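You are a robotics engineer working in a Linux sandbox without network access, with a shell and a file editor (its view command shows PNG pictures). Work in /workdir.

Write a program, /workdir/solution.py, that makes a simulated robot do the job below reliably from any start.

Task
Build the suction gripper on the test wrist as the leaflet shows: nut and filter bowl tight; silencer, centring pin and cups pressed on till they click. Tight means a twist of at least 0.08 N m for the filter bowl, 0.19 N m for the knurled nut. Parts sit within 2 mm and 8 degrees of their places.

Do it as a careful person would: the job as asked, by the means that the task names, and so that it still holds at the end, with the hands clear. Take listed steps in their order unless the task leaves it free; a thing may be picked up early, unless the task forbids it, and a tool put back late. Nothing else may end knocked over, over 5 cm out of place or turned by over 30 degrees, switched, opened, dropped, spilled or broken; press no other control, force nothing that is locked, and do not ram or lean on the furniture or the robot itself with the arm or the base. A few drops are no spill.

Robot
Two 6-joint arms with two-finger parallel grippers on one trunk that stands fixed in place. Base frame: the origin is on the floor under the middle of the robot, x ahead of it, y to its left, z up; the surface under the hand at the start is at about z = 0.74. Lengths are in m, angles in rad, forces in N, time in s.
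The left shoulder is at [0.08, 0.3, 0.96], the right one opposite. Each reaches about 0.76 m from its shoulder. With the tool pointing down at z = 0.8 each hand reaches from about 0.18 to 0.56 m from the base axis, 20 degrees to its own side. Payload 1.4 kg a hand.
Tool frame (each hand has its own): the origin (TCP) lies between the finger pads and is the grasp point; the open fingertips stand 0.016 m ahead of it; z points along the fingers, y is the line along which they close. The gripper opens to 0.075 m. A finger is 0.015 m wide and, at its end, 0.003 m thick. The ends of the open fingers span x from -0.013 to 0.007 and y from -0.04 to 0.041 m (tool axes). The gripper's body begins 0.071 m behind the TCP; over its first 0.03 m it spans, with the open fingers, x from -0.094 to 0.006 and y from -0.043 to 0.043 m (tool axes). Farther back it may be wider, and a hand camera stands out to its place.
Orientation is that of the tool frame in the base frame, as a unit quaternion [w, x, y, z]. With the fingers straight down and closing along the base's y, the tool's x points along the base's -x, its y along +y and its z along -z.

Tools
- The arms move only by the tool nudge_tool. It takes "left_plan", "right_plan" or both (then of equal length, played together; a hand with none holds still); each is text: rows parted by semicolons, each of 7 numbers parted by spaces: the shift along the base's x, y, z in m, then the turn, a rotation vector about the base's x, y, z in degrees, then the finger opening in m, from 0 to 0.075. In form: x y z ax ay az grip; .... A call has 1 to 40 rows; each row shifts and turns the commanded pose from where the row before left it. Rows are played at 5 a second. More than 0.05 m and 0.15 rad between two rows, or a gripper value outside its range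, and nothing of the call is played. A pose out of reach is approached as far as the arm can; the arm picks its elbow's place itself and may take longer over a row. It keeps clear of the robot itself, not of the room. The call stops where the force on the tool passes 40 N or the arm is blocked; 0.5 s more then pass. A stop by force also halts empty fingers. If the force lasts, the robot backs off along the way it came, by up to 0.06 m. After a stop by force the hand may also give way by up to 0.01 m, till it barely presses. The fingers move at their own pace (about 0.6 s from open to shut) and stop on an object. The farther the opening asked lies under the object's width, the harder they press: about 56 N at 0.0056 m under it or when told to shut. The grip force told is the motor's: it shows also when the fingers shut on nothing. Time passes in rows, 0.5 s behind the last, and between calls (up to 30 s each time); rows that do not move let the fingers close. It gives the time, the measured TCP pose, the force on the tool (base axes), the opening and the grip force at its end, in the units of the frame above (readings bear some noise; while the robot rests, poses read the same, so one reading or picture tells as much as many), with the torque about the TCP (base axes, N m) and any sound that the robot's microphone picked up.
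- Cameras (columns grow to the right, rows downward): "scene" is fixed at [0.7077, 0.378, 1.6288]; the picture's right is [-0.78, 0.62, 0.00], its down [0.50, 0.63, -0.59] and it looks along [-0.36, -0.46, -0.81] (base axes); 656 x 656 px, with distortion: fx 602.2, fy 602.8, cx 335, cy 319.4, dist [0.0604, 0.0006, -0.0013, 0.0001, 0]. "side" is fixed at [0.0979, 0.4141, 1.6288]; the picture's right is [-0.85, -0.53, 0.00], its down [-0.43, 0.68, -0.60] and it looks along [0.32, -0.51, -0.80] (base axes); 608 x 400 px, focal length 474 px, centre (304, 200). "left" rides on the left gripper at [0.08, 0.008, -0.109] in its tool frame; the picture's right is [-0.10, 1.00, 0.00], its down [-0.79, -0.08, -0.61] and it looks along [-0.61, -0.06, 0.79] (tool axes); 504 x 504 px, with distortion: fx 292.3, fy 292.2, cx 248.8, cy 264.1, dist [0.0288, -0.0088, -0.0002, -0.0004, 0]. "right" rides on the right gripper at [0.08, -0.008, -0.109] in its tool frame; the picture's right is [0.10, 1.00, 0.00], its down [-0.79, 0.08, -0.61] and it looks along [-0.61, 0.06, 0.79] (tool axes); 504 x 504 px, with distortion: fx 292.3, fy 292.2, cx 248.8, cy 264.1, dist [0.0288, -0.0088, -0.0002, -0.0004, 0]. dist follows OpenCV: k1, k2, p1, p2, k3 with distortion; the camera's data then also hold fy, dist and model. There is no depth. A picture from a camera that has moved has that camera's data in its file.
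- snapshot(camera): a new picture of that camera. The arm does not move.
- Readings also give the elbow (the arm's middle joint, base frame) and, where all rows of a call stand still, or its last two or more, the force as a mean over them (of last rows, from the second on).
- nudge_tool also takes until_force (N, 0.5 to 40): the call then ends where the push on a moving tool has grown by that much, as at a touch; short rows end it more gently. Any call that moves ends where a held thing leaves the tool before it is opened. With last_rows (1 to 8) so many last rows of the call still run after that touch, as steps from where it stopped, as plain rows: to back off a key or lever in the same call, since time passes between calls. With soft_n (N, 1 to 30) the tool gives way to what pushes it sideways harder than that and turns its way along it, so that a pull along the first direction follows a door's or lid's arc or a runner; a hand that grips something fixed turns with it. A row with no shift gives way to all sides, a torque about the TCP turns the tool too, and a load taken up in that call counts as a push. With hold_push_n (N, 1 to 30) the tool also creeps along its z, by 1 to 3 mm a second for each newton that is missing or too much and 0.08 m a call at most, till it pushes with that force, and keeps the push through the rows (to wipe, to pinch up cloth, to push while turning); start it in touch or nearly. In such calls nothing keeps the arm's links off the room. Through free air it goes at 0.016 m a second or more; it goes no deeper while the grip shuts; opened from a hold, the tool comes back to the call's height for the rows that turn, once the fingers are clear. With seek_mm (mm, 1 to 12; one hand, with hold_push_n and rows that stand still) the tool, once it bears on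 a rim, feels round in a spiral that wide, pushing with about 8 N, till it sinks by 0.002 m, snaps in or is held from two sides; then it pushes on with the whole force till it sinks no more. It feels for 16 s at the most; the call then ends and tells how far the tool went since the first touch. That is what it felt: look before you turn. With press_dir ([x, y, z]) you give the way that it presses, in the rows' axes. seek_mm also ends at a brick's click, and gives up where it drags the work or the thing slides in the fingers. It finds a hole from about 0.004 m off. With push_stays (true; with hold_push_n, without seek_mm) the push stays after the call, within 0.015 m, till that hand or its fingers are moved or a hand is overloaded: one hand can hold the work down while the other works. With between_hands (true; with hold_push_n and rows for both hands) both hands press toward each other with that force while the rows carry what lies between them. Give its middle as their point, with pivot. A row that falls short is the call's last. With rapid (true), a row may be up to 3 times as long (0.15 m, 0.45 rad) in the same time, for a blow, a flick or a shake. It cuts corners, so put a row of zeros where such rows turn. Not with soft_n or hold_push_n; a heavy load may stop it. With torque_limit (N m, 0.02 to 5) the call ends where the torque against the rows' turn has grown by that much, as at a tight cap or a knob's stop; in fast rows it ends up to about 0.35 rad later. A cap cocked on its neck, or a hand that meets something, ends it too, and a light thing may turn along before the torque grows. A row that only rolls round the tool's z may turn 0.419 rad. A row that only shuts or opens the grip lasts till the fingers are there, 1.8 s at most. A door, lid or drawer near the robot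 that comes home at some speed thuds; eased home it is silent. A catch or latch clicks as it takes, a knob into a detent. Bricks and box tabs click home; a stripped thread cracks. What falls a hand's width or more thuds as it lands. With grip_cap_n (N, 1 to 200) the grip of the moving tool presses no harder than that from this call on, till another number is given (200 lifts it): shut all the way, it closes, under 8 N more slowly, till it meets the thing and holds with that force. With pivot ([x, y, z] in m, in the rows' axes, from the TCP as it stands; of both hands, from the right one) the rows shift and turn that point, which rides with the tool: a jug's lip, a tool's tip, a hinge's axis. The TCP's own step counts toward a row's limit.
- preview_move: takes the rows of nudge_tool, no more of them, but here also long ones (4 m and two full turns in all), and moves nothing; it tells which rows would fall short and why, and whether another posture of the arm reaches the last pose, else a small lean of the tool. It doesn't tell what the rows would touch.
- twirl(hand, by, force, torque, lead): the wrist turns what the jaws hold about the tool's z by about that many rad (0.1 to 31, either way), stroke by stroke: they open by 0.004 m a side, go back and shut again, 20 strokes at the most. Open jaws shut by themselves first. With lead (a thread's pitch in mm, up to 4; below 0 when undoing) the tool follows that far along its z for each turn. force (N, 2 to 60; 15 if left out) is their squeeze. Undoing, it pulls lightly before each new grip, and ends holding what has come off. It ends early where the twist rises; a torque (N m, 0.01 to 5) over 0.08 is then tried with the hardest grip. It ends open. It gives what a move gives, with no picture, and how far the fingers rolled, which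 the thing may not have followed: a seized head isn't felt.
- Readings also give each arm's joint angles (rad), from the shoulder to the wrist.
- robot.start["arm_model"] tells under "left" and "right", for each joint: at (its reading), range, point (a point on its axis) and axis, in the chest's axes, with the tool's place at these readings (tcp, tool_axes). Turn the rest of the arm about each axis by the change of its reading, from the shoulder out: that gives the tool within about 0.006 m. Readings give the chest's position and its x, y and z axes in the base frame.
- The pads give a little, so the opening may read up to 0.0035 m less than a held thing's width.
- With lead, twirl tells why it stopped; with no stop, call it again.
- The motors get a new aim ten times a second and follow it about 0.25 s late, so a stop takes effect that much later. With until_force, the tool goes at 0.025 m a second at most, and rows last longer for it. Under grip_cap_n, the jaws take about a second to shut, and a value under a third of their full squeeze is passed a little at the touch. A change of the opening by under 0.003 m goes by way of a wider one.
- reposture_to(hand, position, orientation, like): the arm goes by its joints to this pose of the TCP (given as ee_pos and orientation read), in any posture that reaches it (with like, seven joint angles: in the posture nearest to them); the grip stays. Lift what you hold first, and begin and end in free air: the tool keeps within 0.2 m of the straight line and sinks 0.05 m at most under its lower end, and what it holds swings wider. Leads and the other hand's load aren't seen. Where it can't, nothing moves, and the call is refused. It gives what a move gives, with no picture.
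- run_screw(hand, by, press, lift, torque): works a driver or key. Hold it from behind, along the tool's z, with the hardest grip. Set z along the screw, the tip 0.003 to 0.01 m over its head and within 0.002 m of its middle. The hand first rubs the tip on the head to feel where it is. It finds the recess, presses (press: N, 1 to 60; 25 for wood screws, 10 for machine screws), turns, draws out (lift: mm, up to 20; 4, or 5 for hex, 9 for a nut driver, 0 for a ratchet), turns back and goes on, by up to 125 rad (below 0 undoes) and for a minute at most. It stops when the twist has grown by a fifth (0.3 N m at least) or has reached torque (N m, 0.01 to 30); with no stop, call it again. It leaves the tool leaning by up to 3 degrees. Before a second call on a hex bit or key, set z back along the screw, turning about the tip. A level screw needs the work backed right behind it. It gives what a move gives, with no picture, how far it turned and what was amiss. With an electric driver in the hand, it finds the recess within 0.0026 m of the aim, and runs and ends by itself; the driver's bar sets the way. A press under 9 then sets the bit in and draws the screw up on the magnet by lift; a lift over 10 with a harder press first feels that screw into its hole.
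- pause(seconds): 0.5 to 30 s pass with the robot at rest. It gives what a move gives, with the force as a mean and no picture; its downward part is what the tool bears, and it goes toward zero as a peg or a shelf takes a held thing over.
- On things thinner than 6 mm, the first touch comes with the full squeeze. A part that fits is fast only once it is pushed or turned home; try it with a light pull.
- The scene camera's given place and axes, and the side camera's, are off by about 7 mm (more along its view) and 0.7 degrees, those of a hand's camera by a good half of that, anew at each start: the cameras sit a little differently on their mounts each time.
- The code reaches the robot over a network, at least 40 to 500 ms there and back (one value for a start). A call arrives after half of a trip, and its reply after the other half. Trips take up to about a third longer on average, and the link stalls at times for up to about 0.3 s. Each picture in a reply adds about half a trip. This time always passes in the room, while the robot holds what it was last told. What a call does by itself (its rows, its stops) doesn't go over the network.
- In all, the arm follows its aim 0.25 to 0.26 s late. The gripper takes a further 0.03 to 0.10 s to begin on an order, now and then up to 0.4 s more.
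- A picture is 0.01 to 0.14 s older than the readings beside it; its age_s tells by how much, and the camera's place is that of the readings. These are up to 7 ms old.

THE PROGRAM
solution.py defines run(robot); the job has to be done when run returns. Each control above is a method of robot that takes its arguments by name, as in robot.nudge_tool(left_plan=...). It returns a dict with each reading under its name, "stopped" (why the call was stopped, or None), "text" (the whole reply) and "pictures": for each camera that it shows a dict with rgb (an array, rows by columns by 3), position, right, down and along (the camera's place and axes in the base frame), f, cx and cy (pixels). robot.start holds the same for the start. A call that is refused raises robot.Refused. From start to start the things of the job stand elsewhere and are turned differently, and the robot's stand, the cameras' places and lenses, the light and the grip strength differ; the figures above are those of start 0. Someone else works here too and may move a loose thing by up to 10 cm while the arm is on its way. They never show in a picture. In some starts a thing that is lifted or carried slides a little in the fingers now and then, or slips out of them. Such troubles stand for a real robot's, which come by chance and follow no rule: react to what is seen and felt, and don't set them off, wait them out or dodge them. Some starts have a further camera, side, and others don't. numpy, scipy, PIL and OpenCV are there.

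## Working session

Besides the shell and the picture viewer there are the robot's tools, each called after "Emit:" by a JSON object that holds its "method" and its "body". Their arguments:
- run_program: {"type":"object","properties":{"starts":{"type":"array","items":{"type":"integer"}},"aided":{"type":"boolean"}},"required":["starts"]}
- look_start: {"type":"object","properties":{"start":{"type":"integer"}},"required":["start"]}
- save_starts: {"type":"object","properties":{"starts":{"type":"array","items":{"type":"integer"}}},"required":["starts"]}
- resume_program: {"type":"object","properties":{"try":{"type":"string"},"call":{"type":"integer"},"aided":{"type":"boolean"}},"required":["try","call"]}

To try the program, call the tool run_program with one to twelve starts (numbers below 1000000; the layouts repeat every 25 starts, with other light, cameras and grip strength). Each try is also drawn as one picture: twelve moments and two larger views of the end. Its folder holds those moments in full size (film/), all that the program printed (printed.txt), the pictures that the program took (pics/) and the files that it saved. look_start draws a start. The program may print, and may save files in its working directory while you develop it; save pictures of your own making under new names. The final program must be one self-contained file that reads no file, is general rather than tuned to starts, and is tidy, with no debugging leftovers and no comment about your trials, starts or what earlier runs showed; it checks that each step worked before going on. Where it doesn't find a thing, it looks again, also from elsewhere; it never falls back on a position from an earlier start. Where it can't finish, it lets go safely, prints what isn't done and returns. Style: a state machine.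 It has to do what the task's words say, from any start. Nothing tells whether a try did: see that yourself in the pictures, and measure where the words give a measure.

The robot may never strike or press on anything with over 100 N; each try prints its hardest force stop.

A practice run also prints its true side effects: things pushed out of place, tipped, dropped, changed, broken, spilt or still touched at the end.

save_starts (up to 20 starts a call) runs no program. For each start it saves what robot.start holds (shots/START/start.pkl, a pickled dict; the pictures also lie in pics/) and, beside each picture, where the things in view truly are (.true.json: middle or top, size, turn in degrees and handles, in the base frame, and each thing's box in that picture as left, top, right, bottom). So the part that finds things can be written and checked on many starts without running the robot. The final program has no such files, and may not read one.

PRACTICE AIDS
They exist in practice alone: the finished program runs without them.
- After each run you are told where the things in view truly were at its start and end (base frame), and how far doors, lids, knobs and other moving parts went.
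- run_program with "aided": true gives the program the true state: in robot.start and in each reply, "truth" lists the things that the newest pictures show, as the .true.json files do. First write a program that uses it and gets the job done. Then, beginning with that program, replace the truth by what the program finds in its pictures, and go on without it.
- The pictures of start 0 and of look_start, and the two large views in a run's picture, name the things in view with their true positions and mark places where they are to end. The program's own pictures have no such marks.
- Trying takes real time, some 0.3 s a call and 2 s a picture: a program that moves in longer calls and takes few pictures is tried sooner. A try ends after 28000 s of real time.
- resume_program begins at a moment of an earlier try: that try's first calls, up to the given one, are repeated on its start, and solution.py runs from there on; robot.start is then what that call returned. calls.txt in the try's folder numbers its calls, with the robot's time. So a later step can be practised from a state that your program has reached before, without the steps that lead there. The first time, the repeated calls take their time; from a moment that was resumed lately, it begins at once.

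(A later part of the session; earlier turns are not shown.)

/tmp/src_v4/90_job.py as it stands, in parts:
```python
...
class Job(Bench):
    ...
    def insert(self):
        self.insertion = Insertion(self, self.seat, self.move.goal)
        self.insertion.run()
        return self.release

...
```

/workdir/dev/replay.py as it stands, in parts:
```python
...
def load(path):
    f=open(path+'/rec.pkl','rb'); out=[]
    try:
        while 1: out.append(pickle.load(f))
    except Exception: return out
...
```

Emit:
{"method": "run_program", "body": {"starts": [419,408,423,402,400,403,406,409,410,412,413,422]}}

```text
start 419: the program ran to its end; ended at 1454 s after 896 calls; force stops 0; side effects: none; picture: runs/041_start419/film.png
truly, at the start (base frame, m): coupling middle [0.31, -0.098, 0.749], turned -30.0 degrees; ejector body middle [0.564, -0.159, 0.762], turned -143.0 degrees; nozzle cartridge middle [0.627, -0.344, 0.755], turned 32.0 degrees; filter element middle [0.439, -0.491, 0.75], turned 180.0 degrees; manifold middle [0.297, 0.038, 0.746], turned 63.0 degrees; keeper plate middle [0.487, -0.024, 0.744], turned 20.0 degrees; cup stem middle [0.372, -0.226, 0.762], turned -62.0 degrees; cup stem middle [0.573, -0.277, 0.762], turned -68.0 degrees; cup stem middle [0.621, -0.482, 0.762], turned -12.0 degrees; cup stem middle [0.426, -0.446, 0.762], turned 135.0 degrees; silencer middle [0.406, -0.154, 0.754], turned -72.0 degrees; filter bowl middle [0.604, -0.418, 0.757], turned -69.0 degrees; knurled nut middle [0.335, -0.354, 0.751], turned -76.0 degrees; centring pin middle [0.544, -0.571, 0.752], turned 128.0 degrees; suction cup middle [0.375, -0.444, 0.751], turned 75.0 degrees; suction cup middle [0.62, -0.54,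 0.751], turned -172.0 degrees
truly, at the end (base frame, m): coupling middle [0.493, -0.303, 0.804], turned -91.0 degrees; ejector body middle [0.493, -0.303, 0.829], turned -90.0 degrees; nozzle cartridge middle [0.493, -0.359, 0.83], turned -34.0 degrees; filter element middle [0.493, -0.247, 0.845], turned -156.0 degrees; manifold middle [0.493, -0.303, 0.835], turned 90.0 degrees; keeper plate middle [0.493, -0.303, 0.848], turned 0.0 degrees; cup stem middle [0.518, -0.329, 0.853], turned -101.0 degrees; cup stem middle [0.468, -0.277, 0.853], turned -34.0 degrees; cup stem middle [0.519, -0.278, 0.853], turned -34.0 degrees; cup stem middle [0.467, -0.328, 0.853], turned 146.0 degrees; silencer middle [0.493, -0.359, 0.843], turned -93.0 degrees; filter bowl middle [0.493, -0.247, 0.846], turned -36.0 degrees; knurled nut middle [0.493, -0.303, 0.863], turned -178.0 degrees; centring pin middle [0.493, -0.303, 0.889], turned 135.0 degrees; suction cup middle [0.518, -0.329, 0.878], turned 86.0 degrees; suction cup middle [0.468, -0.277, 0.878], turned -157.0 degrees
Setback: the hand doesn't get down to the nozzle cartridge.
The suction gripper is built.

start 408: the program ran to its end; ended at 1632 s after 920 calls; force stops 0; side effects: none; picture: runs/041_start408/film.png
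truly, at the start (base frame, m): coupling middle [0.295, 0.145, 0.749], turned -125.0 degrees; ejector body middle [0.467, 0.1, 0.762], turned -53.0 degrees; nozzle cartridge middle [0.286, -0.441, 0.755], turned 179.0 degrees; filter element middle [0.581, -0.439, 0.75], turned 134.0 degrees; manifold middle [0.345, 0.032, 0.746], turned 177.0 degrees; keeper plate middle [0.313, -0.069, 0.744], turned -154.0 degrees; cup stem middle [0.402, -0.462, 0.762], turned 55.0 degrees; cup stem middle [0.315, -0.373, 0.762], turned -11.0 degrees; cup stem middle [0.337, -0.247, 0.762], turned -1.0 degrees; cup stem middle [0.581, -0.271, 0.762], turned -14.0 degrees; silencer middle [0.39, -0.035, 0.754], turned 153.0 degrees; filter bowl middle [0.49, -0.09, 0.757], turned -165.0 degrees; knurled nut middle [0.456, -0.345, 0.751], turned -52.0 degrees; centring pin middle [0.264, -0.251, 0.752], turned 87.0 degrees; suction cup middle [0.344, -0.157, 0.751], turned -137.0 degrees; suction cup middle [0.263, -0.183, 0.751], turned -45.0 degrees
truly, at the end (base frame, m): coupling middle [0.493, -0.203, 0.804], turned -92.0 degrees; ejector body middle [0.493, -0.203, 0.829], turned -91.0 degrees; nozzle cartridge middle [0.491, -0.259, 0.83], turned -134.0 degrees; filter element middle [0.494, -0.147, 0.845], turned 156.0 degrees; manifold middle [0.493, -0.203, 0.835], turned 90.0 degrees; keeper plate middle [0.493, -0.203, 0.848], turned 180.0 degrees; cup stem middle [0.467, -0.228, 0.853], turned 101.0 degrees; cup stem middle [0.518, -0.178, 0.853], turned 10.0 degrees; cup stem middle [0.467, -0.177, 0.853], turned 11.0 degrees; cup stem middle [0.518, -0.229, 0.853], turned -12.0 degrees; silencer middle [0.491, -0.259, 0.843], turned 116.0 degrees; filter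 bowl middle [0.494, -0.147, 0.846], turned 170.0 degrees; knurled nut middle [0.493, -0.203, 0.863], turned -129.0 degrees; centring pin middle [0.493, -0.203, 0.889], turned 50.0 degrees; suction cup middle [0.467, -0.177, 0.878], turned 147.0 degrees; suction cup middle [0.518, -0.178, 0.878], turned -100.0 degrees
The suction gripper is built.

start 423: the program ran to its end; ended at 2173 s after 1073 calls; force stops 0; side effects: none; picture: runs/041_start423/film.png
truly, at the start (base frame, m): coupling middle [0.307, 0.019, 0.749], turned -39.0 degrees; ejector body middle [0.403, 0.199, 0.762], turned 178.0 degrees; nozzle cartridge middle [0.493, -0.188, 0.755], turned -129.0 degrees; filter element middle [0.588, -0.207, 0.75], turned 145.0 degrees; manifold middle [0.387, 0.349, 0.746], turned -106.0 degrees; keeper plate middle [0.684, 0.258, 0.744], turned 53.0 degrees; cup stem middle [0.603, 0.06, 0.762], turned -151.0 degrees; cup stem middle [0.469, 0.137, 0.762], turned -103.0 degrees; cup stem middle [0.353, -0.287, 0.762], turned 99.0 degrees; cup stem middle [0.299, -0.285, 0.762], turned -56.0 degrees; silencer middle [0.616, -0.144, 0.754], turned 44.0 degrees; filter bowl middle [0.614, -0.016, 0.757], turned -106.0 degrees; knurled nut middle [0.374, -0.065, 0.751], turned -128.0 degrees; centring pin middle [0.457, -0.108, 0.752], turned -13.0 degrees; suction cup middle [0.582, -0.065, 0.751], turned 93.0 degrees; suction cup middle [0.414, -0.201, 0.751], turned -48.0 degrees
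truly, at the end (base frame, m): coupling middle [0.493, -0.003, 0.804], turned -91.0 degrees; ejector body middle [0.493, -0.003, 0.829], turned -91.0 degrees; filter element middle [0.494, 0.053, 0.845], turned 175.0 degrees; manifold middle [0.493, -0.003, 0.835], turned -89.0 degrees; keeper plate middle [0.493, -0.003, 0.848], turned 90.0 degrees; cup stem middle [0.467, 0.023, 0.853], turned -146.0 degrees; cup stem middle [0.518, 0.023, 0.853], turned -124.0 degrees; cup stem middle [0.468, -0.028, 0.853], turned 124.0 degrees; cup stem middle [0.519, -0.028, 0.853], turned -79.0 degrees; silencer middle [0.492, -0.059, 0.843], turned 62.0 degrees; filter bowl middle [0.494, 0.053, 0.846], turned -121.0 degrees; knurled nut middle [0.493, -0.003, 0.863], turned 122.0 degrees; centring pin middle [0.493, -0.003, 0.889], turned -3.0 degrees; suction cup middle [0.519, -0.028, 0.878], turned 73.0 degrees; suction cup middle [0.467, 0.023, 0.878], turned -69.0 degrees; suction cup middle [0.518, 0.023, 0.878], turned -124.0 degrees
Setback: stopped in row 6 (left hand): the held thing left the tool; the commanded pose is now the measured one.
Setback: stopped in row 7 (left hand): the held thing left the tool; the commanded pose is now the measured one.
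The suction gripper is built.

start 402: the program ran to its end; ended at 1468 s after 908 calls; force stops 0; side effects: none; picture: runs/041_start402/film.png
truly, at the start (base frame, m): coupling middle [0.478, -0.052, 0.749], turned 158.0 degrees; ejector body middle [0.59, -0.04, 0.762], turned 67.0 degrees; nozzle cartridge middle [0.345, -0.375, 0.755], turned -135.0 degrees; filter element middle [0.306, -0.353, 0.75], turned 160.0 degrees; manifold middle [0.299, 0.124, 0.746], turned 42.0 degrees; keeper plate middle [0.613, 0.11, 0.744], turned -26.0 degrees; cup stem middle [0.32, -0.204, 0.762], turned 88.0 degrees; cup stem middle [0.298, -0.404, 0.762], turned -52.0 degrees; cup stem middle [0.278, -0.215, 0.762], turned -116.0 degrees; cup stem middle [0.6, -0.208, 0.762], turned -115.0 degrees; silencer middle [0.434, -0.354, 0.754], turned 11.0 degrees; filter bowl middle [0.387, -0.271, 0.757], turned -43.0 degrees; knurled nut middle [0.49, 0.05, 0.751], turned 20.0 degrees; centring pin middle [0.382, -0.501, 0.752], turned -133.0 degrees; suction cup middle [0.259, -0.485, 0.751], turned 35.0 degrees; suction cup middle [0.581, -0.269, 0.751], turned -37.0 degrees
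truly, at the end (base frame, m): coupling middle [0.493, -0.203, 0.804], turned -91.0 degrees; ejector body middle [0.493, -0.203, 0.829], turned -91.0 degrees; nozzle cartridge middle [0.492, -0.259, 0.83], turned -109.0 degrees; filter element middle [0.494, -0.147, 0.845], turned -130.0 degrees; manifold middle [0.493, -0.203, 0.835], turned -91.0 degrees; keeper plate middle [0.493, -0.203, 0.848], turned -91.0 degrees; cup stem middle [0.519, -0.178, 0.853], turned 78.0 degrees; cup stem middle [0.467, -0.228, 0.854], turned -34.0 degrees; cup stem middle [0.518, -0.229, 0.853], turned -170.0 degrees; cup stem middle [0.468, -0.177, 0.853], turned -131.0 degrees; silencer middle [0.492, -0.259, 0.843], turned 25.0 degrees; filter bowl middle [0.494, -0.147, 0.846], turned -17.0 degrees; knurled nut middle [0.493, -0.203, 0.863], turned -101.0 degrees; centring pin middle [0.493, -0.203, 0.889], turned -97.0 degrees; suction cup middle [0.468, -0.177, 0.878], turned 113.0 degrees; suction cup middle [0.467, -0.228, 0.878], turned -99.0 degrees
Setback: there is no clear way.
Setback: there is no clear way.
The suction gripper is built.

start 400: the program ran to its end; ended at 2037 s after 1274 calls; force stops 2, the hardest at 40 N; side effects: none; picture: runs/041_start400/film.png
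truly, at the start (base frame, m): coupling middle [0.359, -0.104, 0.749], turned -17.0 degrees; ejector body middle [0.483, 0.121, 0.762], turned 28.0 degrees; nozzle cartridge middle [0.62, -0.254, 0.755], turned 34.0 degrees; filter element middle [0.607, -0.194, 0.75], turned 73.0 degrees; manifold middle [0.322, 0.158, 0.746], turned -104.0 degrees; keeper plate middle [0.317, 0.039, 0.744], turned 16.0 degrees; cup stem middle [0.446, -0.23, 0.762], turned 52.0 degrees; cup stem middle [0.269, -0.188, 0.762], turned -63.0 degrees; cup stem middle [0.375, -0.309, 0.762], turned -76.0 degrees; cup stem middle [0.598, -0.359, 0.762], turned -78.0 degrees; silencer middle [0.394, 0.022, 0.754], turned -41.0 degrees; filter bowl middle [0.529, 0.015, 0.757], turned -60.0 degrees; knurled nut middle [0.629, 0.018, 0.751], turned -9.0 degrees; centring pin middle [0.432, -0.371, 0.752], turned 14.0 degrees; suction cup middle [0.305, -0.399, 0.751], turned -151.0 degrees; suction cup middle [0.287, -0.049, 0.751], turned 95.0 degrees
truly, at the end (base frame, m): coupling middle [0.493, -0.103, 0.804], turned -92.0 degrees; ejector body middle [0.493, -0.103, 0.829], turned -91.0 degrees; filter element middle [0.495, -0.047, 0.845], turned 100.0 degrees; manifold middle [0.493, -0.103, 0.835], turned -92.0 degrees; keeper plate middle [0.493, -0.103, 0.848], turned -93.0 degrees; cup stem middle [0.52, -0.079, 0.853], turned 96.0 degrees; cup stem middle [0.518, -0.13, 0.853], turned -104.0 degrees; cup stem middle [0.469, -0.076, 0.853], turned -59.0 degrees; cup stem middle [0.467, -0.127, 0.853], turned -37.0 degrees; silencer middle [0.492, -0.159, 0.843], turned -53.0 degrees; filter bowl middle [0.495, -0.047, 0.846], turned -75.0 degrees; knurled nut middle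 [0.493, -0.103, 0.863], turned -133.0 degrees; centring pin middle [0.493, -0.103, 0.889], turned 41.0 degrees; suction cup middle [0.467, -0.127, 0.878], turned -93.0 degrees; suction cup middle [0.52, -0.079, 0.878], turned -130.0 degrees; suction cup middle [0.469, -0.076, 0.878], turned 13.0 degrees
Setback: stopped in row 7 (right hand): the held thing left the tool; the commanded pose is now the measured one.
Setback: stopped in row 7 (right hand): the held thing left the tool; the commanded pose is now the measured one.
Setback: the right arm fell short.
Setback: the fingers missed the filter bowl.
Setback: the fingers missed the filter bowl.
Setback: the fingers missed the filter bowl.
Setback: the fingers missed the filter bowl.
Setback: the fingers missed the filter bowl.
Setback: the fingers missed the filter bowl.
Setback: the fingers missed the filter bowl.
Setback: the fingers missed the filter bowl.
Setback: the fingers missed the filter bowl.
Setback: the fingers missed the filter bowl.
Setback: the fingers missed the filter bowl.
Setback: the fingers missed the filter bowl.
Setback: stopped in row 3 (right hand): the force on the tool passed its limit at 40 N (the readings are from after the stop); the commanded pose is now the measured one.
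Setback: stopped in row 4 (right hand): the force on the tool passed its limit at 40 N (the readings are from after the stop); the commanded pose is now the measured one.
Setback: the hand doesn't get down to the silencer.
Setback: the hand doesn't get down to the manifold.
Setback: the hand doesn't get down to the manifold.
Setback: the hand doesn't get down to the manifold.
The suction gripper is built.

start 403: the program ran to its end; ended at 1775 s after 1028 calls; force stops 0; side effects: none; picture: runs/041_start403/film.png
truly, at the start (base frame, m): coupling middle [0.609, 0.022, 0.749], turned 33.0 degrees; ejector body middle [0.465, 0.205, 0.762], turned -101.0 degrees; nozzle cartridge middle [0.387, -0.188, 0.755], turned 73.0 degrees; filter element middle [0.571, -0.217, 0.75], turned 127.0 degrees; manifold middle [0.305, 0.25, 0.746], turned 64.0 degrees; keeper plate middle [0.463, 0.059, 0.744], turned 114.0 degrees; cup stem middle [0.424, -0.32, 0.762], turned 97.0 degrees; cup stem middle [0.59, -0.109, 0.762], turned 139.0 degrees; cup stem middle [0.355, -0.34, 0.762], turned -6.0 degrees; cup stem middle [0.381, -0.393, 0.762], turned 118.0 degrees; silencer middle [0.432, -0.273, 0.754], turned -121.0 degrees; filter bowl middle [0.614, -0.323, 0.757], turned 32.0 degrees; knurled nut middle [0.373, -0.077, 0.751], turned -90.0 degrees; centring pin middle [0.365, -0.262, 0.752], turned -13.0 degrees; suction cup middle [0.35, 0.015, 0.751], turned 157.0 degrees; suction cup middle [0.707, -0.423, 0.751], turned -97.0 degrees
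truly, at the end (base frame, m): coupling middle [0.493, -0.103, 0.804], turned -92.0 degrees; ejector body middle [0.493, -0.103, 0.829], turned -92.0 degrees; nozzle cartridge middle [0.491, -0.159, 0.83], turned 65.0 degrees; filter element middle [0.495, -0.047, 0.845], turned 145.0 degrees; manifold middle [0.493, -0.103, 0.835], turned -93.0 degrees; keeper plate middle [0.493, -0.103, 0.848], turned 87.0 degrees; cup stem middle [0.52, -0.079, 0.853], turned 121.0 degrees; cup stem middle [0.469, -0.076, 0.854], turned 121.0 degrees; cup stem middle [0.517, -0.13, 0.853], turned 48.0 degrees; cup stem middle [0.466, -0.127, 0.854], turned 166.0 degrees; silencer middle [0.491, -0.159, 0.843], turned -113.0 degrees; filter bowl middle [0.495, -0.047, 0.846], turned 65.0 degrees; knurled nut middle [0.493, -0.103, 0.863], turned 120.0 degrees; centring pin middle [0.493, -0.103, 0.889], turned 4.0 degrees; suction cup middle [0.469, -0.076, 0.878], turned 85.0 degrees; suction cup middle [0.52, -0.079, 0.878], turned -37.0 degrees
The suction gripper is built.

start 406: the program ran to its end; ended at 1895 s after 991 calls; force stops 0; side effects: none; picture: runs/041_start406/film.png
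truly, at the start (base frame, m): coupling middle [0.36, -0.117, 0.749], turned -133.0 degrees; ejector body middle [0.456, 0.218, 0.762], turned -172.0 degrees; nozzle cartridge middle [0.32, -0.199, 0.755], turned -25.0 degrees; filter element middle [0.389, 0.037, 0.75], turned -162.0 degrees; manifold middle [0.318, 0.152, 0.746], turned -5.0 degrees; keeper plate middle [0.486, 0.026, 0.744], turned 31.0 degrees; cup stem middle [0.433, -0.362, 0.762], turned 111.0 degrees; cup stem middle [0.3, -0.335, 0.762], turned 62.0 degrees; cup stem middle [0.58, -0.179, 0.762], turned -86.0 degrees; cup stem middle [0.66, -0.401, 0.762], turned -45.0 degrees; silencer middle [0.384, -0.322, 0.754], turned 161.0 degrees; filter bowl middle [0.41, -0.222, 0.757], turned 98.0 degrees; knurled nut middle [0.603, -0.073, 0.751], turned -55.0 degrees; centring pin middle [0.375, -0.18, 0.752], turned -82.0 degrees; suction cup middle [0.269, -0.389, 0.751], turned 171.0 degrees; suction cup middle [0.459, -0.176, 0.751], turned 165.0 degrees
truly, at the end (base frame, m): coupling middle [0.493, -0.103, 0.804], turned -91.0 degrees; ejector body middle [0.493, -0.103, 0.829], turned -92.0 degrees; nozzle cartridge middle [0.491, -0.159, 0.83], turned -57.0 degrees; filter element middle [0.495, -0.047, 0.845], turned -175.0 degrees; manifold middle [0.493, -0.103, 0.835], turned -90.0 degrees; keeper plate middle [0.493, -0.103, 0.848], turned -1.0 degrees; cup stem middle [0.519, -0.078, 0.853], turned 145.0 degrees; cup stem middle [0.518, -0.129, 0.853], turned 123.0 degrees; cup stem middle [0.468, -0.077, 0.853], turned -80.0 degrees; cup stem middle [0.467, -0.128, 0.853], turned -11.0 degrees; silencer middle [0.491, -0.159, 0.843], turned 180.0 degrees; filter bowl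 middle [0.495, -0.047, 0.846], turned 112.0 degrees; knurled nut middle [0.493, -0.103, 0.863], turned 159.0 degrees; centring pin middle [0.493, -0.103, 0.889], turned -73.0 degrees; suction cup middle [0.518, -0.129, 0.878], turned -137.0 degrees; suction cup middle [0.519, -0.078, 0.878], turned 94.0 degrees
The suction gripper is built.

start 409: the program ran to its end; ended at 1461 s after 857 calls; force stops 0; side effects: none; picture: runs/041_start409/film.png
truly, at the start (base frame, m): coupling middle [0.279, -0.218, 0.749], turned -41.0 degrees; ejector body middle [0.528, -0.067, 0.762], turned -159.0 degrees; nozzle cartridge middle [0.324, -0.597, 0.755], turned 147.0 degrees; filter element middle [0.232, -0.528, 0.75], turned 116.0 degrees; manifold middle [0.244, -0.068, 0.746], turned 14.0 degrees; keeper plate middle [0.387, -0.086, 0.744], turned -36.0 degrees; cup stem middle [0.533, -0.327, 0.762], turned 74.0 degrees; cup stem middle [0.365, -0.179, 0.762], turned 99.0 degrees; cup stem middle [0.355, -0.43, 0.762], turned 4.0 degrees; cup stem middle [0.513, -0.45, 0.762], turned 1.0 degrees; silencer middle [0.379, -0.551, 0.754], turned -112.0 degrees; filter bowl middle [0.266, -0.665, 0.757], turned -170.0 degrees; knurled nut middle [0.396, -0.246, 0.751], turned -95.0 degrees; centring pin middle [0.228, -0.319, 0.752], turned -11.0 degrees; suction cup middle [0.549, -0.507, 0.751], turned -47.0 degrees; suction cup middle [0.54, -0.375, 0.751], turned 171.0 degrees
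truly, at the end (base frame, m): coupling middle [0.443, -0.353, 0.804], turned -92.0 degrees; ejector body middle [0.443, -0.353, 0.829], turned -91.0 degrees; nozzle cartridge middle [0.442, -0.409, 0.83], turned 168.0 degrees; filter element middle [0.444, -0.297, 0.845], turned 143.0 degrees; manifold middle [0.443, -0.353, 0.835], turned -92.0 degrees; keeper plate middle [0.443, -0.353, 0.848], turned -92.0 degrees; cup stem middle [0.467, -0.38, 0.853], turned 20.0 degrees; cup stem middle [0.419, -0.327, 0.853], turned 77.0 degrees; cup stem middle [0.416, -0.378, 0.853], turned 32.0 degrees; cup stem middle [0.469, -0.329, 0.853], turned 16.0 degrees; silencer middle [0.442, -0.409, 0.843], turned -82.0 degrees; filter bowl middle [0.444, -0.297, 0.846], turned -120.0 degrees; knurled nut middle [0.443, -0.353, 0.863], turned 178.0 degrees; centring pin middle [0.443, -0.353, 0.889], turned -69.0 degrees; suction cup middle [0.419, -0.327, 0.878], turned -53.0 degrees; suction cup middle [0.416, -0.377, 0.878], turned 155.0 degrees
Setback: the ejector body has left the fingers.
Setback: stopped in row 1 (right hand): the held thing left the tool; the commanded pose is now the measured one.
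Setback: the knurled nut isn't where it was.
The suction gripper is built.

start 410: the program ran to its end; ended at 1646 s after 947 calls; force stops 0; side effects: none; picture: runs/041_start410/film.png
truly, at the start (base frame, m): coupling middle [0.417, -0.012, 0.749], turned 47.0 degrees; ejector body middle [0.528, -0.198, 0.762], turned 167.0 degrees; nozzle cartridge middle [0.604, -0.377, 0.755], turned 71.0 degrees; filter element middle [0.33, -0.376, 0.75], turned 56.0 degrees; manifold middle [0.537, 0.035, 0.746], turned 80.0 degrees; keeper plate middle [0.575, -0.097, 0.744], turned 0.0 degrees; cup stem middle [0.578, -0.306, 0.762], turned -91.0 degrees; cup stem middle [0.437, -0.618, 0.762], turned -46.0 degrees; cup stem middle [0.273, -0.228, 0.762], turned -158.0 degrees; cup stem middle [0.266, -0.416, 0.762], turned 152.0 degrees; silencer middle [0.458, -0.456, 0.754], turned 50.0 degrees; filter bowl middle [0.372, -0.563, 0.757], turned -35.0 degrees; knurled nut middle [0.355, -0.088, 0.751], turned -153.0 degrees; centring pin middle [0.317, -0.573, 0.752], turned 160.0 degrees; suction cup middle [0.376, -0.349, 0.751], turned 107.0 degrees; suction cup middle [0.549, -0.378, 0.751], turned 110.0 degrees
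truly, at the end (base frame, m): coupling middle [0.493, -0.303, 0.804], turned -92.0 degrees; ejector body middle [0.493, -0.303, 0.829], turned -91.0 degrees; nozzle cartridge middle [0.492, -0.359, 0.83], turned 33.0 degrees; filter element middle [0.494, -0.247, 0.845], turned 87.0 degrees; manifold middle [0.493, -0.303, 0.835], turned -92.0 degrees; keeper plate middle [0.493, -0.303, 0.848], turned -2.0 degrees; cup stem middle [0.519, -0.278, 0.853], turned -127.0 degrees; cup stem middle [0.468, -0.276, 0.853], turned -23.0 degrees; cup stem middle [0.467, -0.327, 0.854], turned 143.0 degrees; cup stem middle [0.517, -0.329, 0.853], turned -171.0 degrees; silencer middle [0.492, -0.359, 0.843], turned 77.0 degrees; filter bowl middle [0.494, -0.247, 0.846], turned 12.0 degrees; knurled nut middle [0.493, -0.303, 0.863], turned 71.0 degrees; centring pin middle [0.493, -0.303, 0.889], turned -139.0 degrees; suction cup middle [0.519, -0.278, 0.878], turned 158.0 degrees; suction cup middle [0.517, -0.329, 0.878], turned 115.0 degrees
Setback: stopped in row 7 (right hand): the held thing left the tool; the commanded pose is now the measured one.
Setback: the coupling has left the fingers.
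Setback: stopped in row 1 (right hand): the held thing left the tool; the commanded pose is now the measured one.
Setback: the silencer isn't where it was.
The suction gripper is built.

start 412: the program ran to its end; ended at 1760 s after 1049 calls; force stops 0; side effects: none; picture: runs/041_start412/film.png
truly, at the start (base frame, m): coupling middle [0.6, 0.058, 0.749], turned -173.0 degrees; ejector body middle [0.418, 0.126, 0.762], turned -128.0 degrees; nozzle cartridge middle [0.546, -0.15, 0.755], turned 66.0 degrees; filter element middle [0.252, -0.328, 0.75], turned -79.0 degrees; manifold middle [0.419, 0.303, 0.746], turned -133.0 degrees; keeper plate middle [0.625, 0.233, 0.744], turned 44.0 degrees; cup stem middle [0.487, -0.3, 0.762], turned -142.0 degrees; cup stem middle [0.592, -0.038, 0.762], turned -118.0 degrees; cup stem middle [0.591, -0.195, 0.762], turned -156.0 degrees; cup stem middle [0.412, -0.322, 0.762], turned -155.0 degrees; silencer middle [0.418, -0.281, 0.754], turned -161.0 degrees; filter bowl middle [0.469, -0.12, 0.757], turned 96.0 degrees; knurled nut middle [0.275, 0.009, 0.751], turned 172.0 degrees; centring pin middle [0.392, -0.197, 0.752], turned -178.0 degrees; suction cup middle [0.323, -0.145, 0.751], turned 51.0 degrees; suction cup middle [0.336, 0.009, 0.751], turned -7.0 degrees
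truly, at the end (base frame, m): coupling middle [0.493, -0.003, 0.804], turned -91.0 degrees; ejector body middle [0.493, -0.003, 0.829], turned -91.0 degrees; nozzle cartridge middle [0.492, -0.059, 0.83], turned 78.0 degrees; filter element middle [0.494, 0.053, 0.845], turned 34.0 degrees; manifold middle [0.493, -0.003, 0.835], turned -91.0 degrees; keeper plate middle [0.493, -0.003, 0.848], turned 89.0 degrees; cup stem middle [0.518, -0.029, 0.853], turned -125.0 degrees; cup stem middle [0.468, 0.023, 0.853], turned -147.0 degrees; cup stem middle [0.467, -0.028, 0.853], turned -147.0 degrees; cup stem middle [0.519, 0.022, 0.853], turned -125.0 degrees; silencer middle [0.492, -0.059, 0.843], turned -136.0 degrees; filter bowl middle [0.494, 0.053, 0.846], turned 89.0 degrees; knurled nut middle [0.493, -0.003, 0.863], turned 85.0 degrees; centring pin middle [0.493, -0.003, 0.889], turned -162.0 degrees; suction cup middle [0.518, -0.029, 0.878], turned -12.0 degrees; suction cup middle [0.519, 0.022, 0.878], turned -13.0 degrees
The suction gripper is built.

start 413: the program ran to its end; ended at 3633 s after 2184 calls; force stops 0; side effects: none; picture: runs/041_start413/film.png
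truly, at the start (base frame, m): coupling middle [0.334, -0.071, 0.749], turned -134.0 degrees; ejector body middle [0.36, 0.186, 0.762], turned -7.0 degrees; nozzle cartridge middle [0.598, 0.025, 0.755], turned 131.0 degrees; filter element middle [0.61, -0.059, 0.75], turned 135.0 degrees; manifold middle [0.353, 0.338, 0.746], turned 105.0 degrees; keeper plate middle [0.552, 0.187, 0.744], turned -80.0 degrees; cup stem middle [0.239, -0.194, 0.762], turned -121.0 degrees; cup stem middle [0.402, -0.214, 0.762], turned -143.0 degrees; cup stem middle [0.464, -0.162, 0.762], turned 18.0 degrees; cup stem middle [0.576, -0.274, 0.762], turned -4.0 degrees; silencer middle [0.245, 0.133, 0.754], turned -93.0 degrees; filter bowl middle [0.3, -0.262, 0.757], turned -171.0 degrees; knurled nut middle [0.46, 0.312, 0.751], turned 52.0 degrees; centring pin middle [0.679, -0.313, 0.752], turned -161.0 degrees; suction cup middle [0.406, -0.003, 0.751], turned 12.0 degrees; suction cup middle [0.358, -0.178, 0.751], turned 105.0 degrees
truly, at the end (base frame, m): coupling middle [0.493, -0.003, 0.804], turned -92.0 degrees; ejector body middle [0.493, -0.003, 0.829], turned -92.0 degrees; filter element middle [0.495, 0.053, 0.845], turned 144.0 degrees; manifold middle [0.493, -0.003, 0.835], turned 87.0 degrees; keeper plate middle [0.493, -0.003, 0.848], turned -94.0 degrees; cup stem middle [0.469, 0.024, 0.853], turned -105.0 degrees; cup stem middle [0.543, -0.26, 0.756], turned -160.0 degrees; cup stem middle [0.517, -0.03, 0.853], turned 30.0 degrees; cup stem middle [0.466, -0.027, 0.853], turned 30.0 degrees; silencer middle [0.491, -0.059, 0.843], turned -79.0 degrees; filter bowl middle [0.495, 0.053, 0.846], turned -162.0 degrees; knurled nut middle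 [0.493, -0.003, 0.863], turned -151.0 degrees; centring pin middle [0.493, -0.003, 0.889], turned -144.0 degrees; suction cup middle [0.802, 0.106, 0.755], turned 115.0 degrees; suction cup middle [0.515, 0.035, 0.862], turned -173.0 degrees; suction cup middle [0.472, 0.066, 0.752], turned -143.0 degrees
Setback: stopped in row 6 (left hand): the arm was blocked; the commanded pose is now the measured one.
Setback: stopped in row 6 (left hand): the arm was blocked; the commanded pose is now the measured one.
Setback: stopped in row 7 (right hand): the arm was blocked (hand on something outside); the commanded pose is now the measured one.
Setback: stopped in row 6 (right hand): the arm was blocked; the commanded pose is now the measured one.
Setback: the suction cup isn't in its seat.
Setback: stopped in row 6 (right hand): the arm was blocked; the commanded pose is now the measured one.
Setback: the suction cup isn't where it was.
Setback: the suction cup doesn't go on.
Setback: the suction cup doesn't go on.
Setback: the suction cup doesn't go on.
Setback: the suction cup isn't in its seat.
Setback: the suction cup isn't in its seat.
Giving up: the suction cup can't be reached.
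Not done: suction cup, suction cup, suction cup

start 422: the program ran to its end; ended at 1692 s after 1000 calls; force stops 0; side effects: none; picture: runs/041_start422/film.png
truly, at the start (base frame, m): coupling middle [0.346, 0.051, 0.749], turned 105.0 degrees; ejector body middle [0.391, 0.182, 0.762], turned 96.0 degrees; nozzle cartridge middle [0.576, 0.024, 0.755], turned -101.0 degrees; filter element middle [0.304, -0.089, 0.75], turned 117.0 degrees; manifold middle [0.295, 0.258, 0.746], turned -135.0 degrees; keeper plate middle [0.541, 0.207, 0.744], turned -89.0 degrees; cup stem middle [0.615, 0.022, 0.762], turned -150.0 degrees; cup stem middle [0.419, -0.191, 0.762], turned 42.0 degrees; cup stem middle [0.592, -0.057, 0.762], turned -156.0 degrees; cup stem middle [0.389, -0.261, 0.762], turned 67.0 degrees; silencer middle [0.412, 0.03, 0.754], turned -88.0 degrees; filter bowl middle [0.517, 0.102, 0.757], turned 41.0 degrees; knurled nut middle [0.572, 0.122, 0.751], turned 43.0 degrees; centring pin middle [0.605, -0.275, 0.752], turned 48.0 degrees; suction cup middle [0.377, -0.307, 0.751], turned 131.0 degrees; suction cup middle [0.442, -0.105, 0.751], turned 65.0 degrees
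truly, at the end (base frame, m): coupling middle [0.493, -0.003, 0.804], turned -91.0 degrees; ejector body middle [0.493, -0.003, 0.829], turned -90.0 degrees; filter element middle [0.493, 0.053, 0.845], turned 168.0 degrees; manifold middle [0.493, -0.003, 0.835], turned -89.0 degrees; keeper plate middle [0.493, -0.003, 0.848], turned -89.0 degrees; cup stem middle [0.518, 0.023, 0.853], turned -145.0 degrees; cup stem middle [0.467, 0.022, 0.853], turned 57.0 degrees; cup stem middle [0.468, -0.029, 0.853], turned -145.0 degrees; cup stem middle [0.519, -0.028, 0.853], turned 80.0 degrees; silencer middle [0.493, -0.059, 0.843], turned -132.0 degrees; filter bowl middle [0.493, 0.053, 0.846], turned 101.0 degrees; knurled nut middle [0.493, -0.003, 0.863], turned -131.0 degrees; centring pin middle [0.493, -0.003, 0.889], turned 78.0 degrees; suction cup middle [0.518, 0.023, 0.878], turned 141.0 degrees; suction cup middle [0.468, -0.029, 0.878], turned 82.0 degrees; suction cup middle [0.467, 0.022, 0.878], turned 44.0 degrees
The suction gripper is built.
```

```bash
cd /workdir; cmp solution.py dev/final_v4.py && echo same; for n in 419 413; do ls runs/041_start$n; ls runs/041_start$n/film; ls runs/041_start$n/pics | wc -l; ls runs/041_start$n/pics | tail -4; tail -3 runs/041_start$n/calls.txt | cut -c1-250; done
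```

```text
same
calls.txt
film
film.png
pics
printed.txt
solution.py
00_0s.png
01_58s.png
02_95s.png
03_151s.png
04_238s.png
05_332s.png
06_519s.png
07_677s.png
08_835s.png
09_1040s.png
10_1218s.png
11_1454s.png
518
954_right.json
954_right.png
958_right.json
958_right.png
894 1450.5 s nudge_tool
895 1450.6 s snapshot
896 1453.8 s nudge_tool
calls.txt
film
film.png
pics
printed.txt
solution.py
00_0s.png
01_71s.png
02_162s.png
03_321s.png
04_628s.png
05_863s.png
06_1318s.png
07_1802s.png
08_2337s.png
09_2729s.png
10_3187s.png
11_3633s.png
1312
994_left.json
994_left.png
999_right.json
999_right.png
2182 3613.1 s nudge_tool
2183 3613.2 s snapshot
2184 3632.9 s nudge_tool
```

View /workdir/runs/041_start413/film.png

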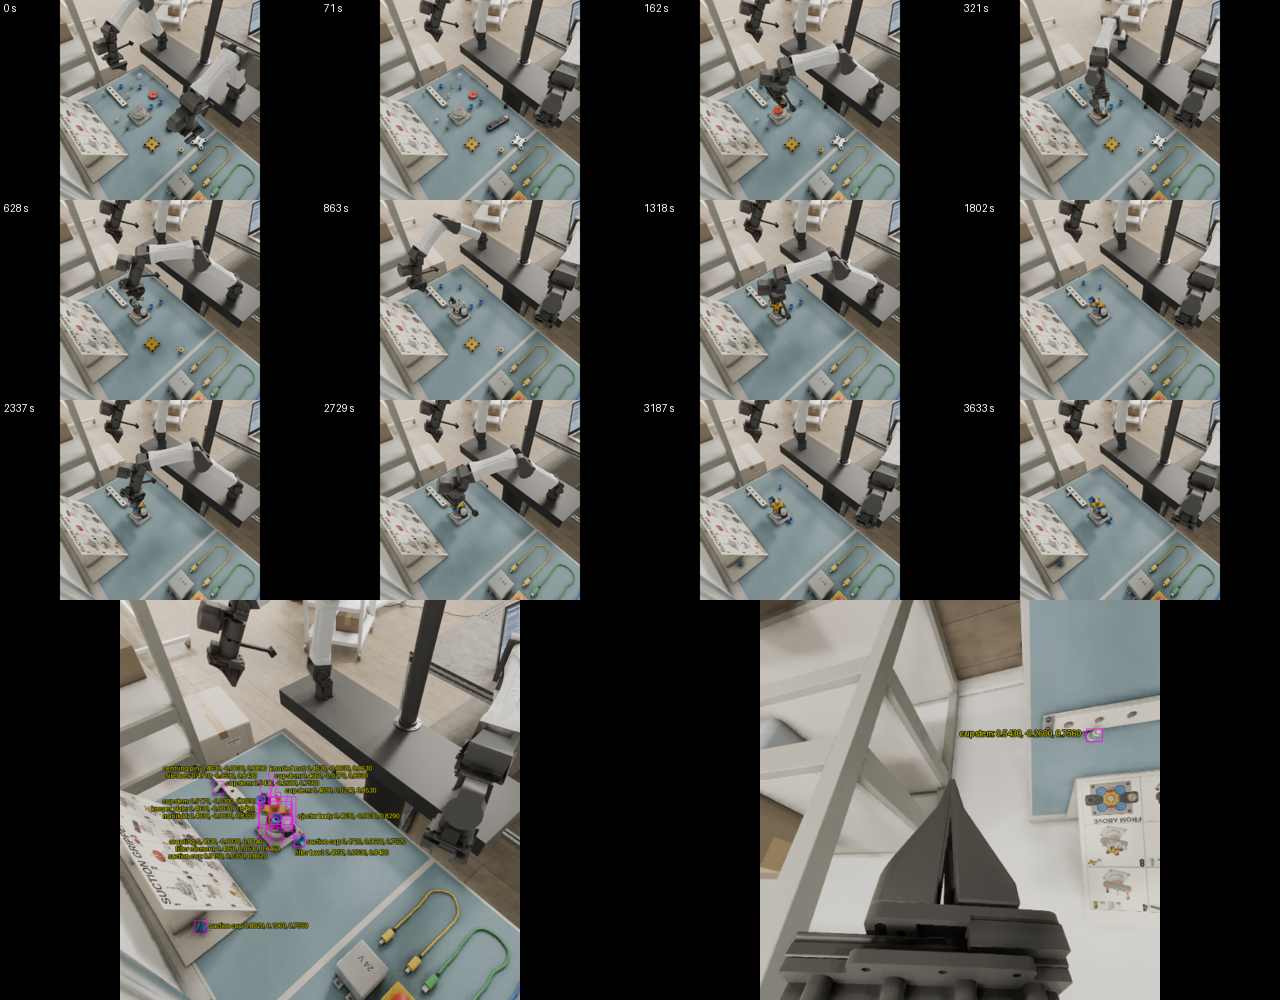

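```bash
cd /workdir; cat > /tmp/sheet.py <<'E'
import glob,json,os,numpy as np,cv2
W={419:(.493,-.303),408:(.493,-.203),423:(.493,-.003),402:(.493,-.203),400:(.493,-.103),403:(.493,-.103),406:(.493,-.103),409:(.443,-.353),410:(.493,-.303),412:(.493,-.003),413:(.493,-.003),422:(.493,-.003)}
def pics(n): return sorted([f for f in glob.glob(f'runs/041_start{n}/pics/*.png') if 'left' in f or 'right' in f],key=lambda f:int(os.path.basename(f).split('_')[0]))
def proj(f,p):
    j=json.load(open(f[:-4]+'.json')); d=np.array(p)-j['position']; z=d@j['along']
    return j['cx']+j['f']*(d@j['right'])/z, j['cy']+j['f']*(d@j['down'])/z, z
def crop(f,p,r,size,text):
    u,v,z=proj(f,p); h=int(292*r/z); im=cv2.copyMakeBorder(cv2.imread(f),400,400,400,400,0)
    t=cv2.resize(im[int(v)+400-h:int(v)+400+h,int(u)+400-h:int(u)+400+h],(size,size),interpolation=cv2.INTER_CUBIC)
    cv2.putText(t,text,(4,18),0,.6,(0,0,255),2); return t
def sheet(T,c,name):
    T=T+[0*T[0]]*(-len(T)%c); cv2.imwrite(name,np.vstack([np.hstack(T[k:k+c]) for k in range(0,len(T),c)]))
if __name__=='__main__':
    print(json.load(open(pics(419)[-1][:-4]+'.json')).keys())
    sheet([crop(pics(n)[-1],(*w,.87),.085,400,str(n)) for n,w in W.items() if n!=413],4,'/tmp/ends.png')
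    P=pics(413); near=[]
    for f in P:
        u,v,z=proj(f,(.56,-.267,.76))
        if 0<z<.2 and 100<u<400 and 100<v<400: near.append(os.path.basename(f)[:-4])
    print(near)
E
python /tmp/sheet.py
```

```text
dict_keys(['position', 'right', 'down', 'along', 'f', 'cx', 'cy', 'fy', 'dist', 'model', 'age_s'])
['078_right', '508_right', '568_right', '570_right', '575_right', '581_right']
```

View /tmp/ends.png

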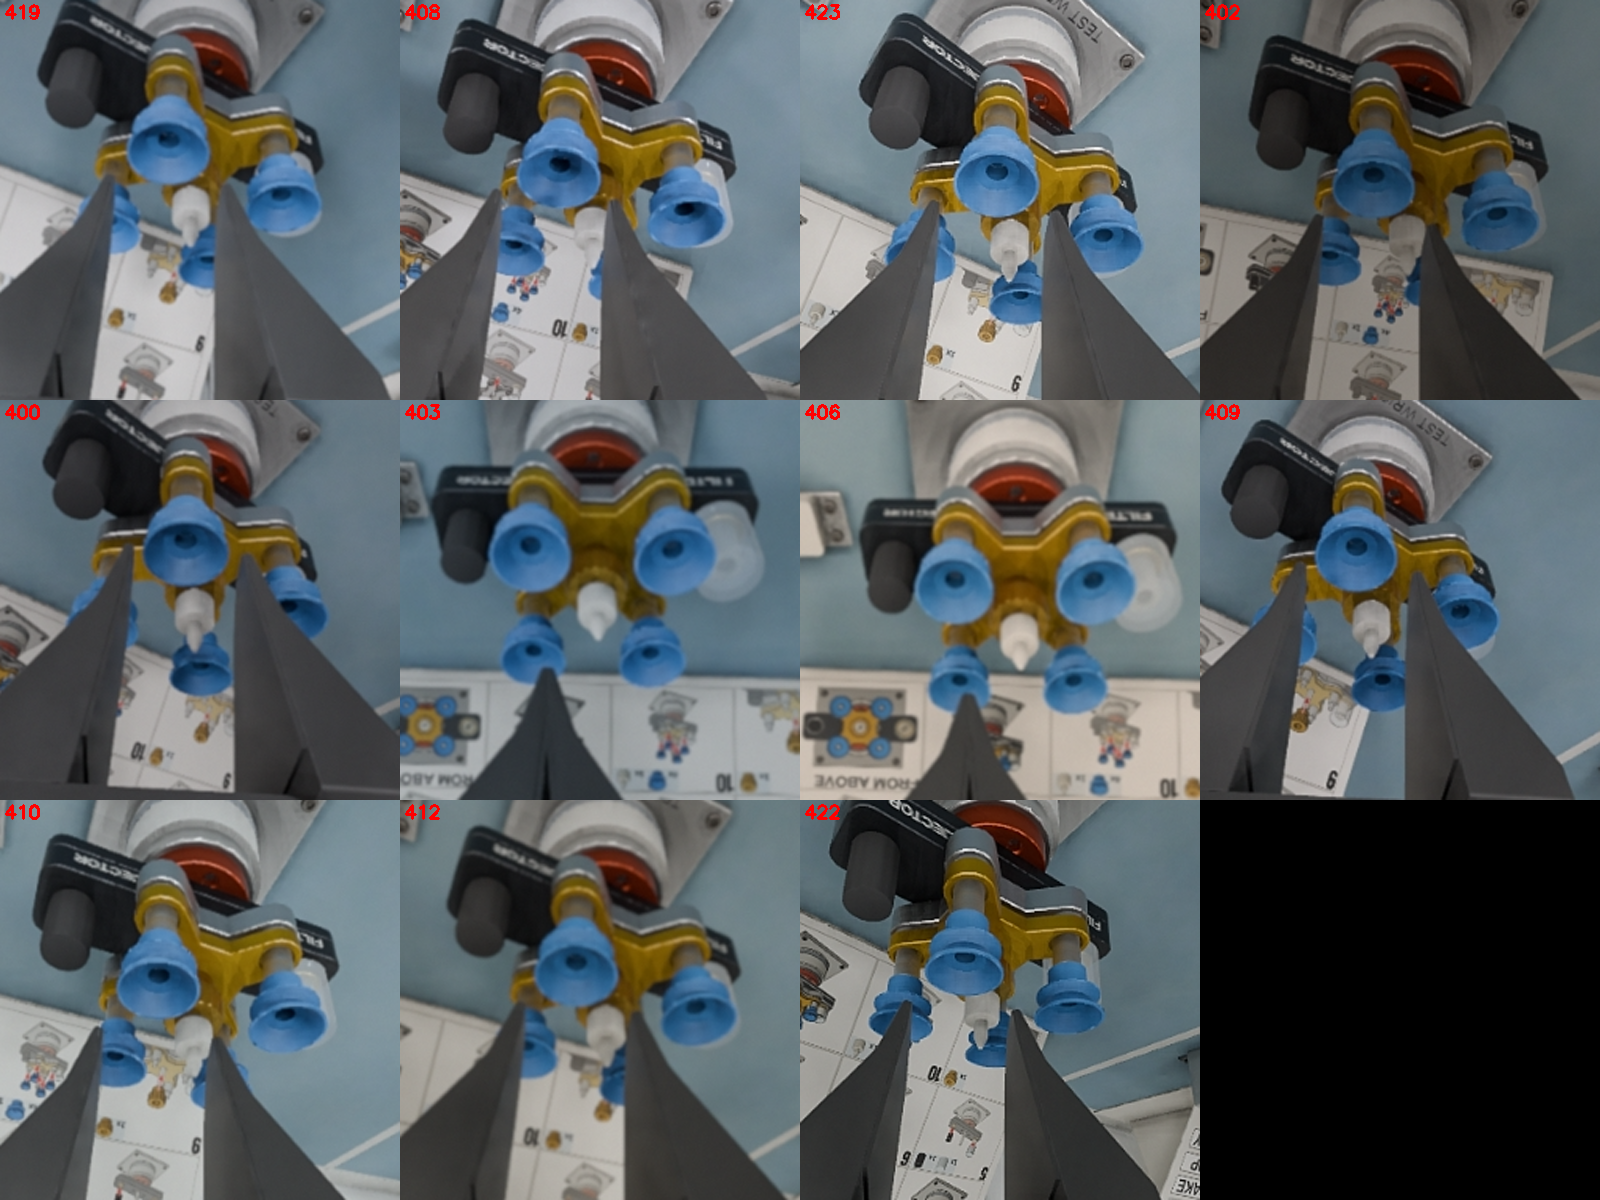

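```bash
cd /workdir; cat > /tmp/sheet2.py <<'E'
import sys; sys.path.insert(0,'/tmp')
from sheet import *
num=lambda f:int(os.path.basename(f).split('_')[0])
T=[]
for f in [f for f in pics(413) if 560<=num(f)<=640][:24]:
    t=cv2.resize(cv2.imread(f)[60:400,80:420],(270,270)); cv2.putText(t,os.path.basename(f)[:-4],(4,18),0,.6,(0,0,255),2); T.append(t)
sheet(T,6,'/tmp/stem.png')
T=[]
for n in (400,422,423):
    p=(W[n][0]-.001,W[n][1]-.056,.843); G=[]
    for f in pics(n):
        u,v,z=proj(f,p)
        if .08<z<.25 and 60<u<440 and 60<v<440:
            h=int(292*.012/z); c=cv2.imread(f)[int(v)-h:int(v)+h,int(u)-h:int(u)+h].astype(int)
            G.append((f,((c[...,1]>c[...,0]+20)&(c[...,1]>c[...,2]+25)).mean()))
        if num(f)>1000: break
    k=max(i for i,(f,g) in enumerate(G) if g>.03)
    T+=[crop(G[min(i,len(G)-1)][0],p,.05,300,f'{n} #{num(G[min(i,len(G)-1)][0])}') for i in (k-2,k-1,k,k+2,k+6)]
sheet(T,5,'/tmp/cart.png')
E
python /tmp/sheet2.py
```

```text
(no output)
```

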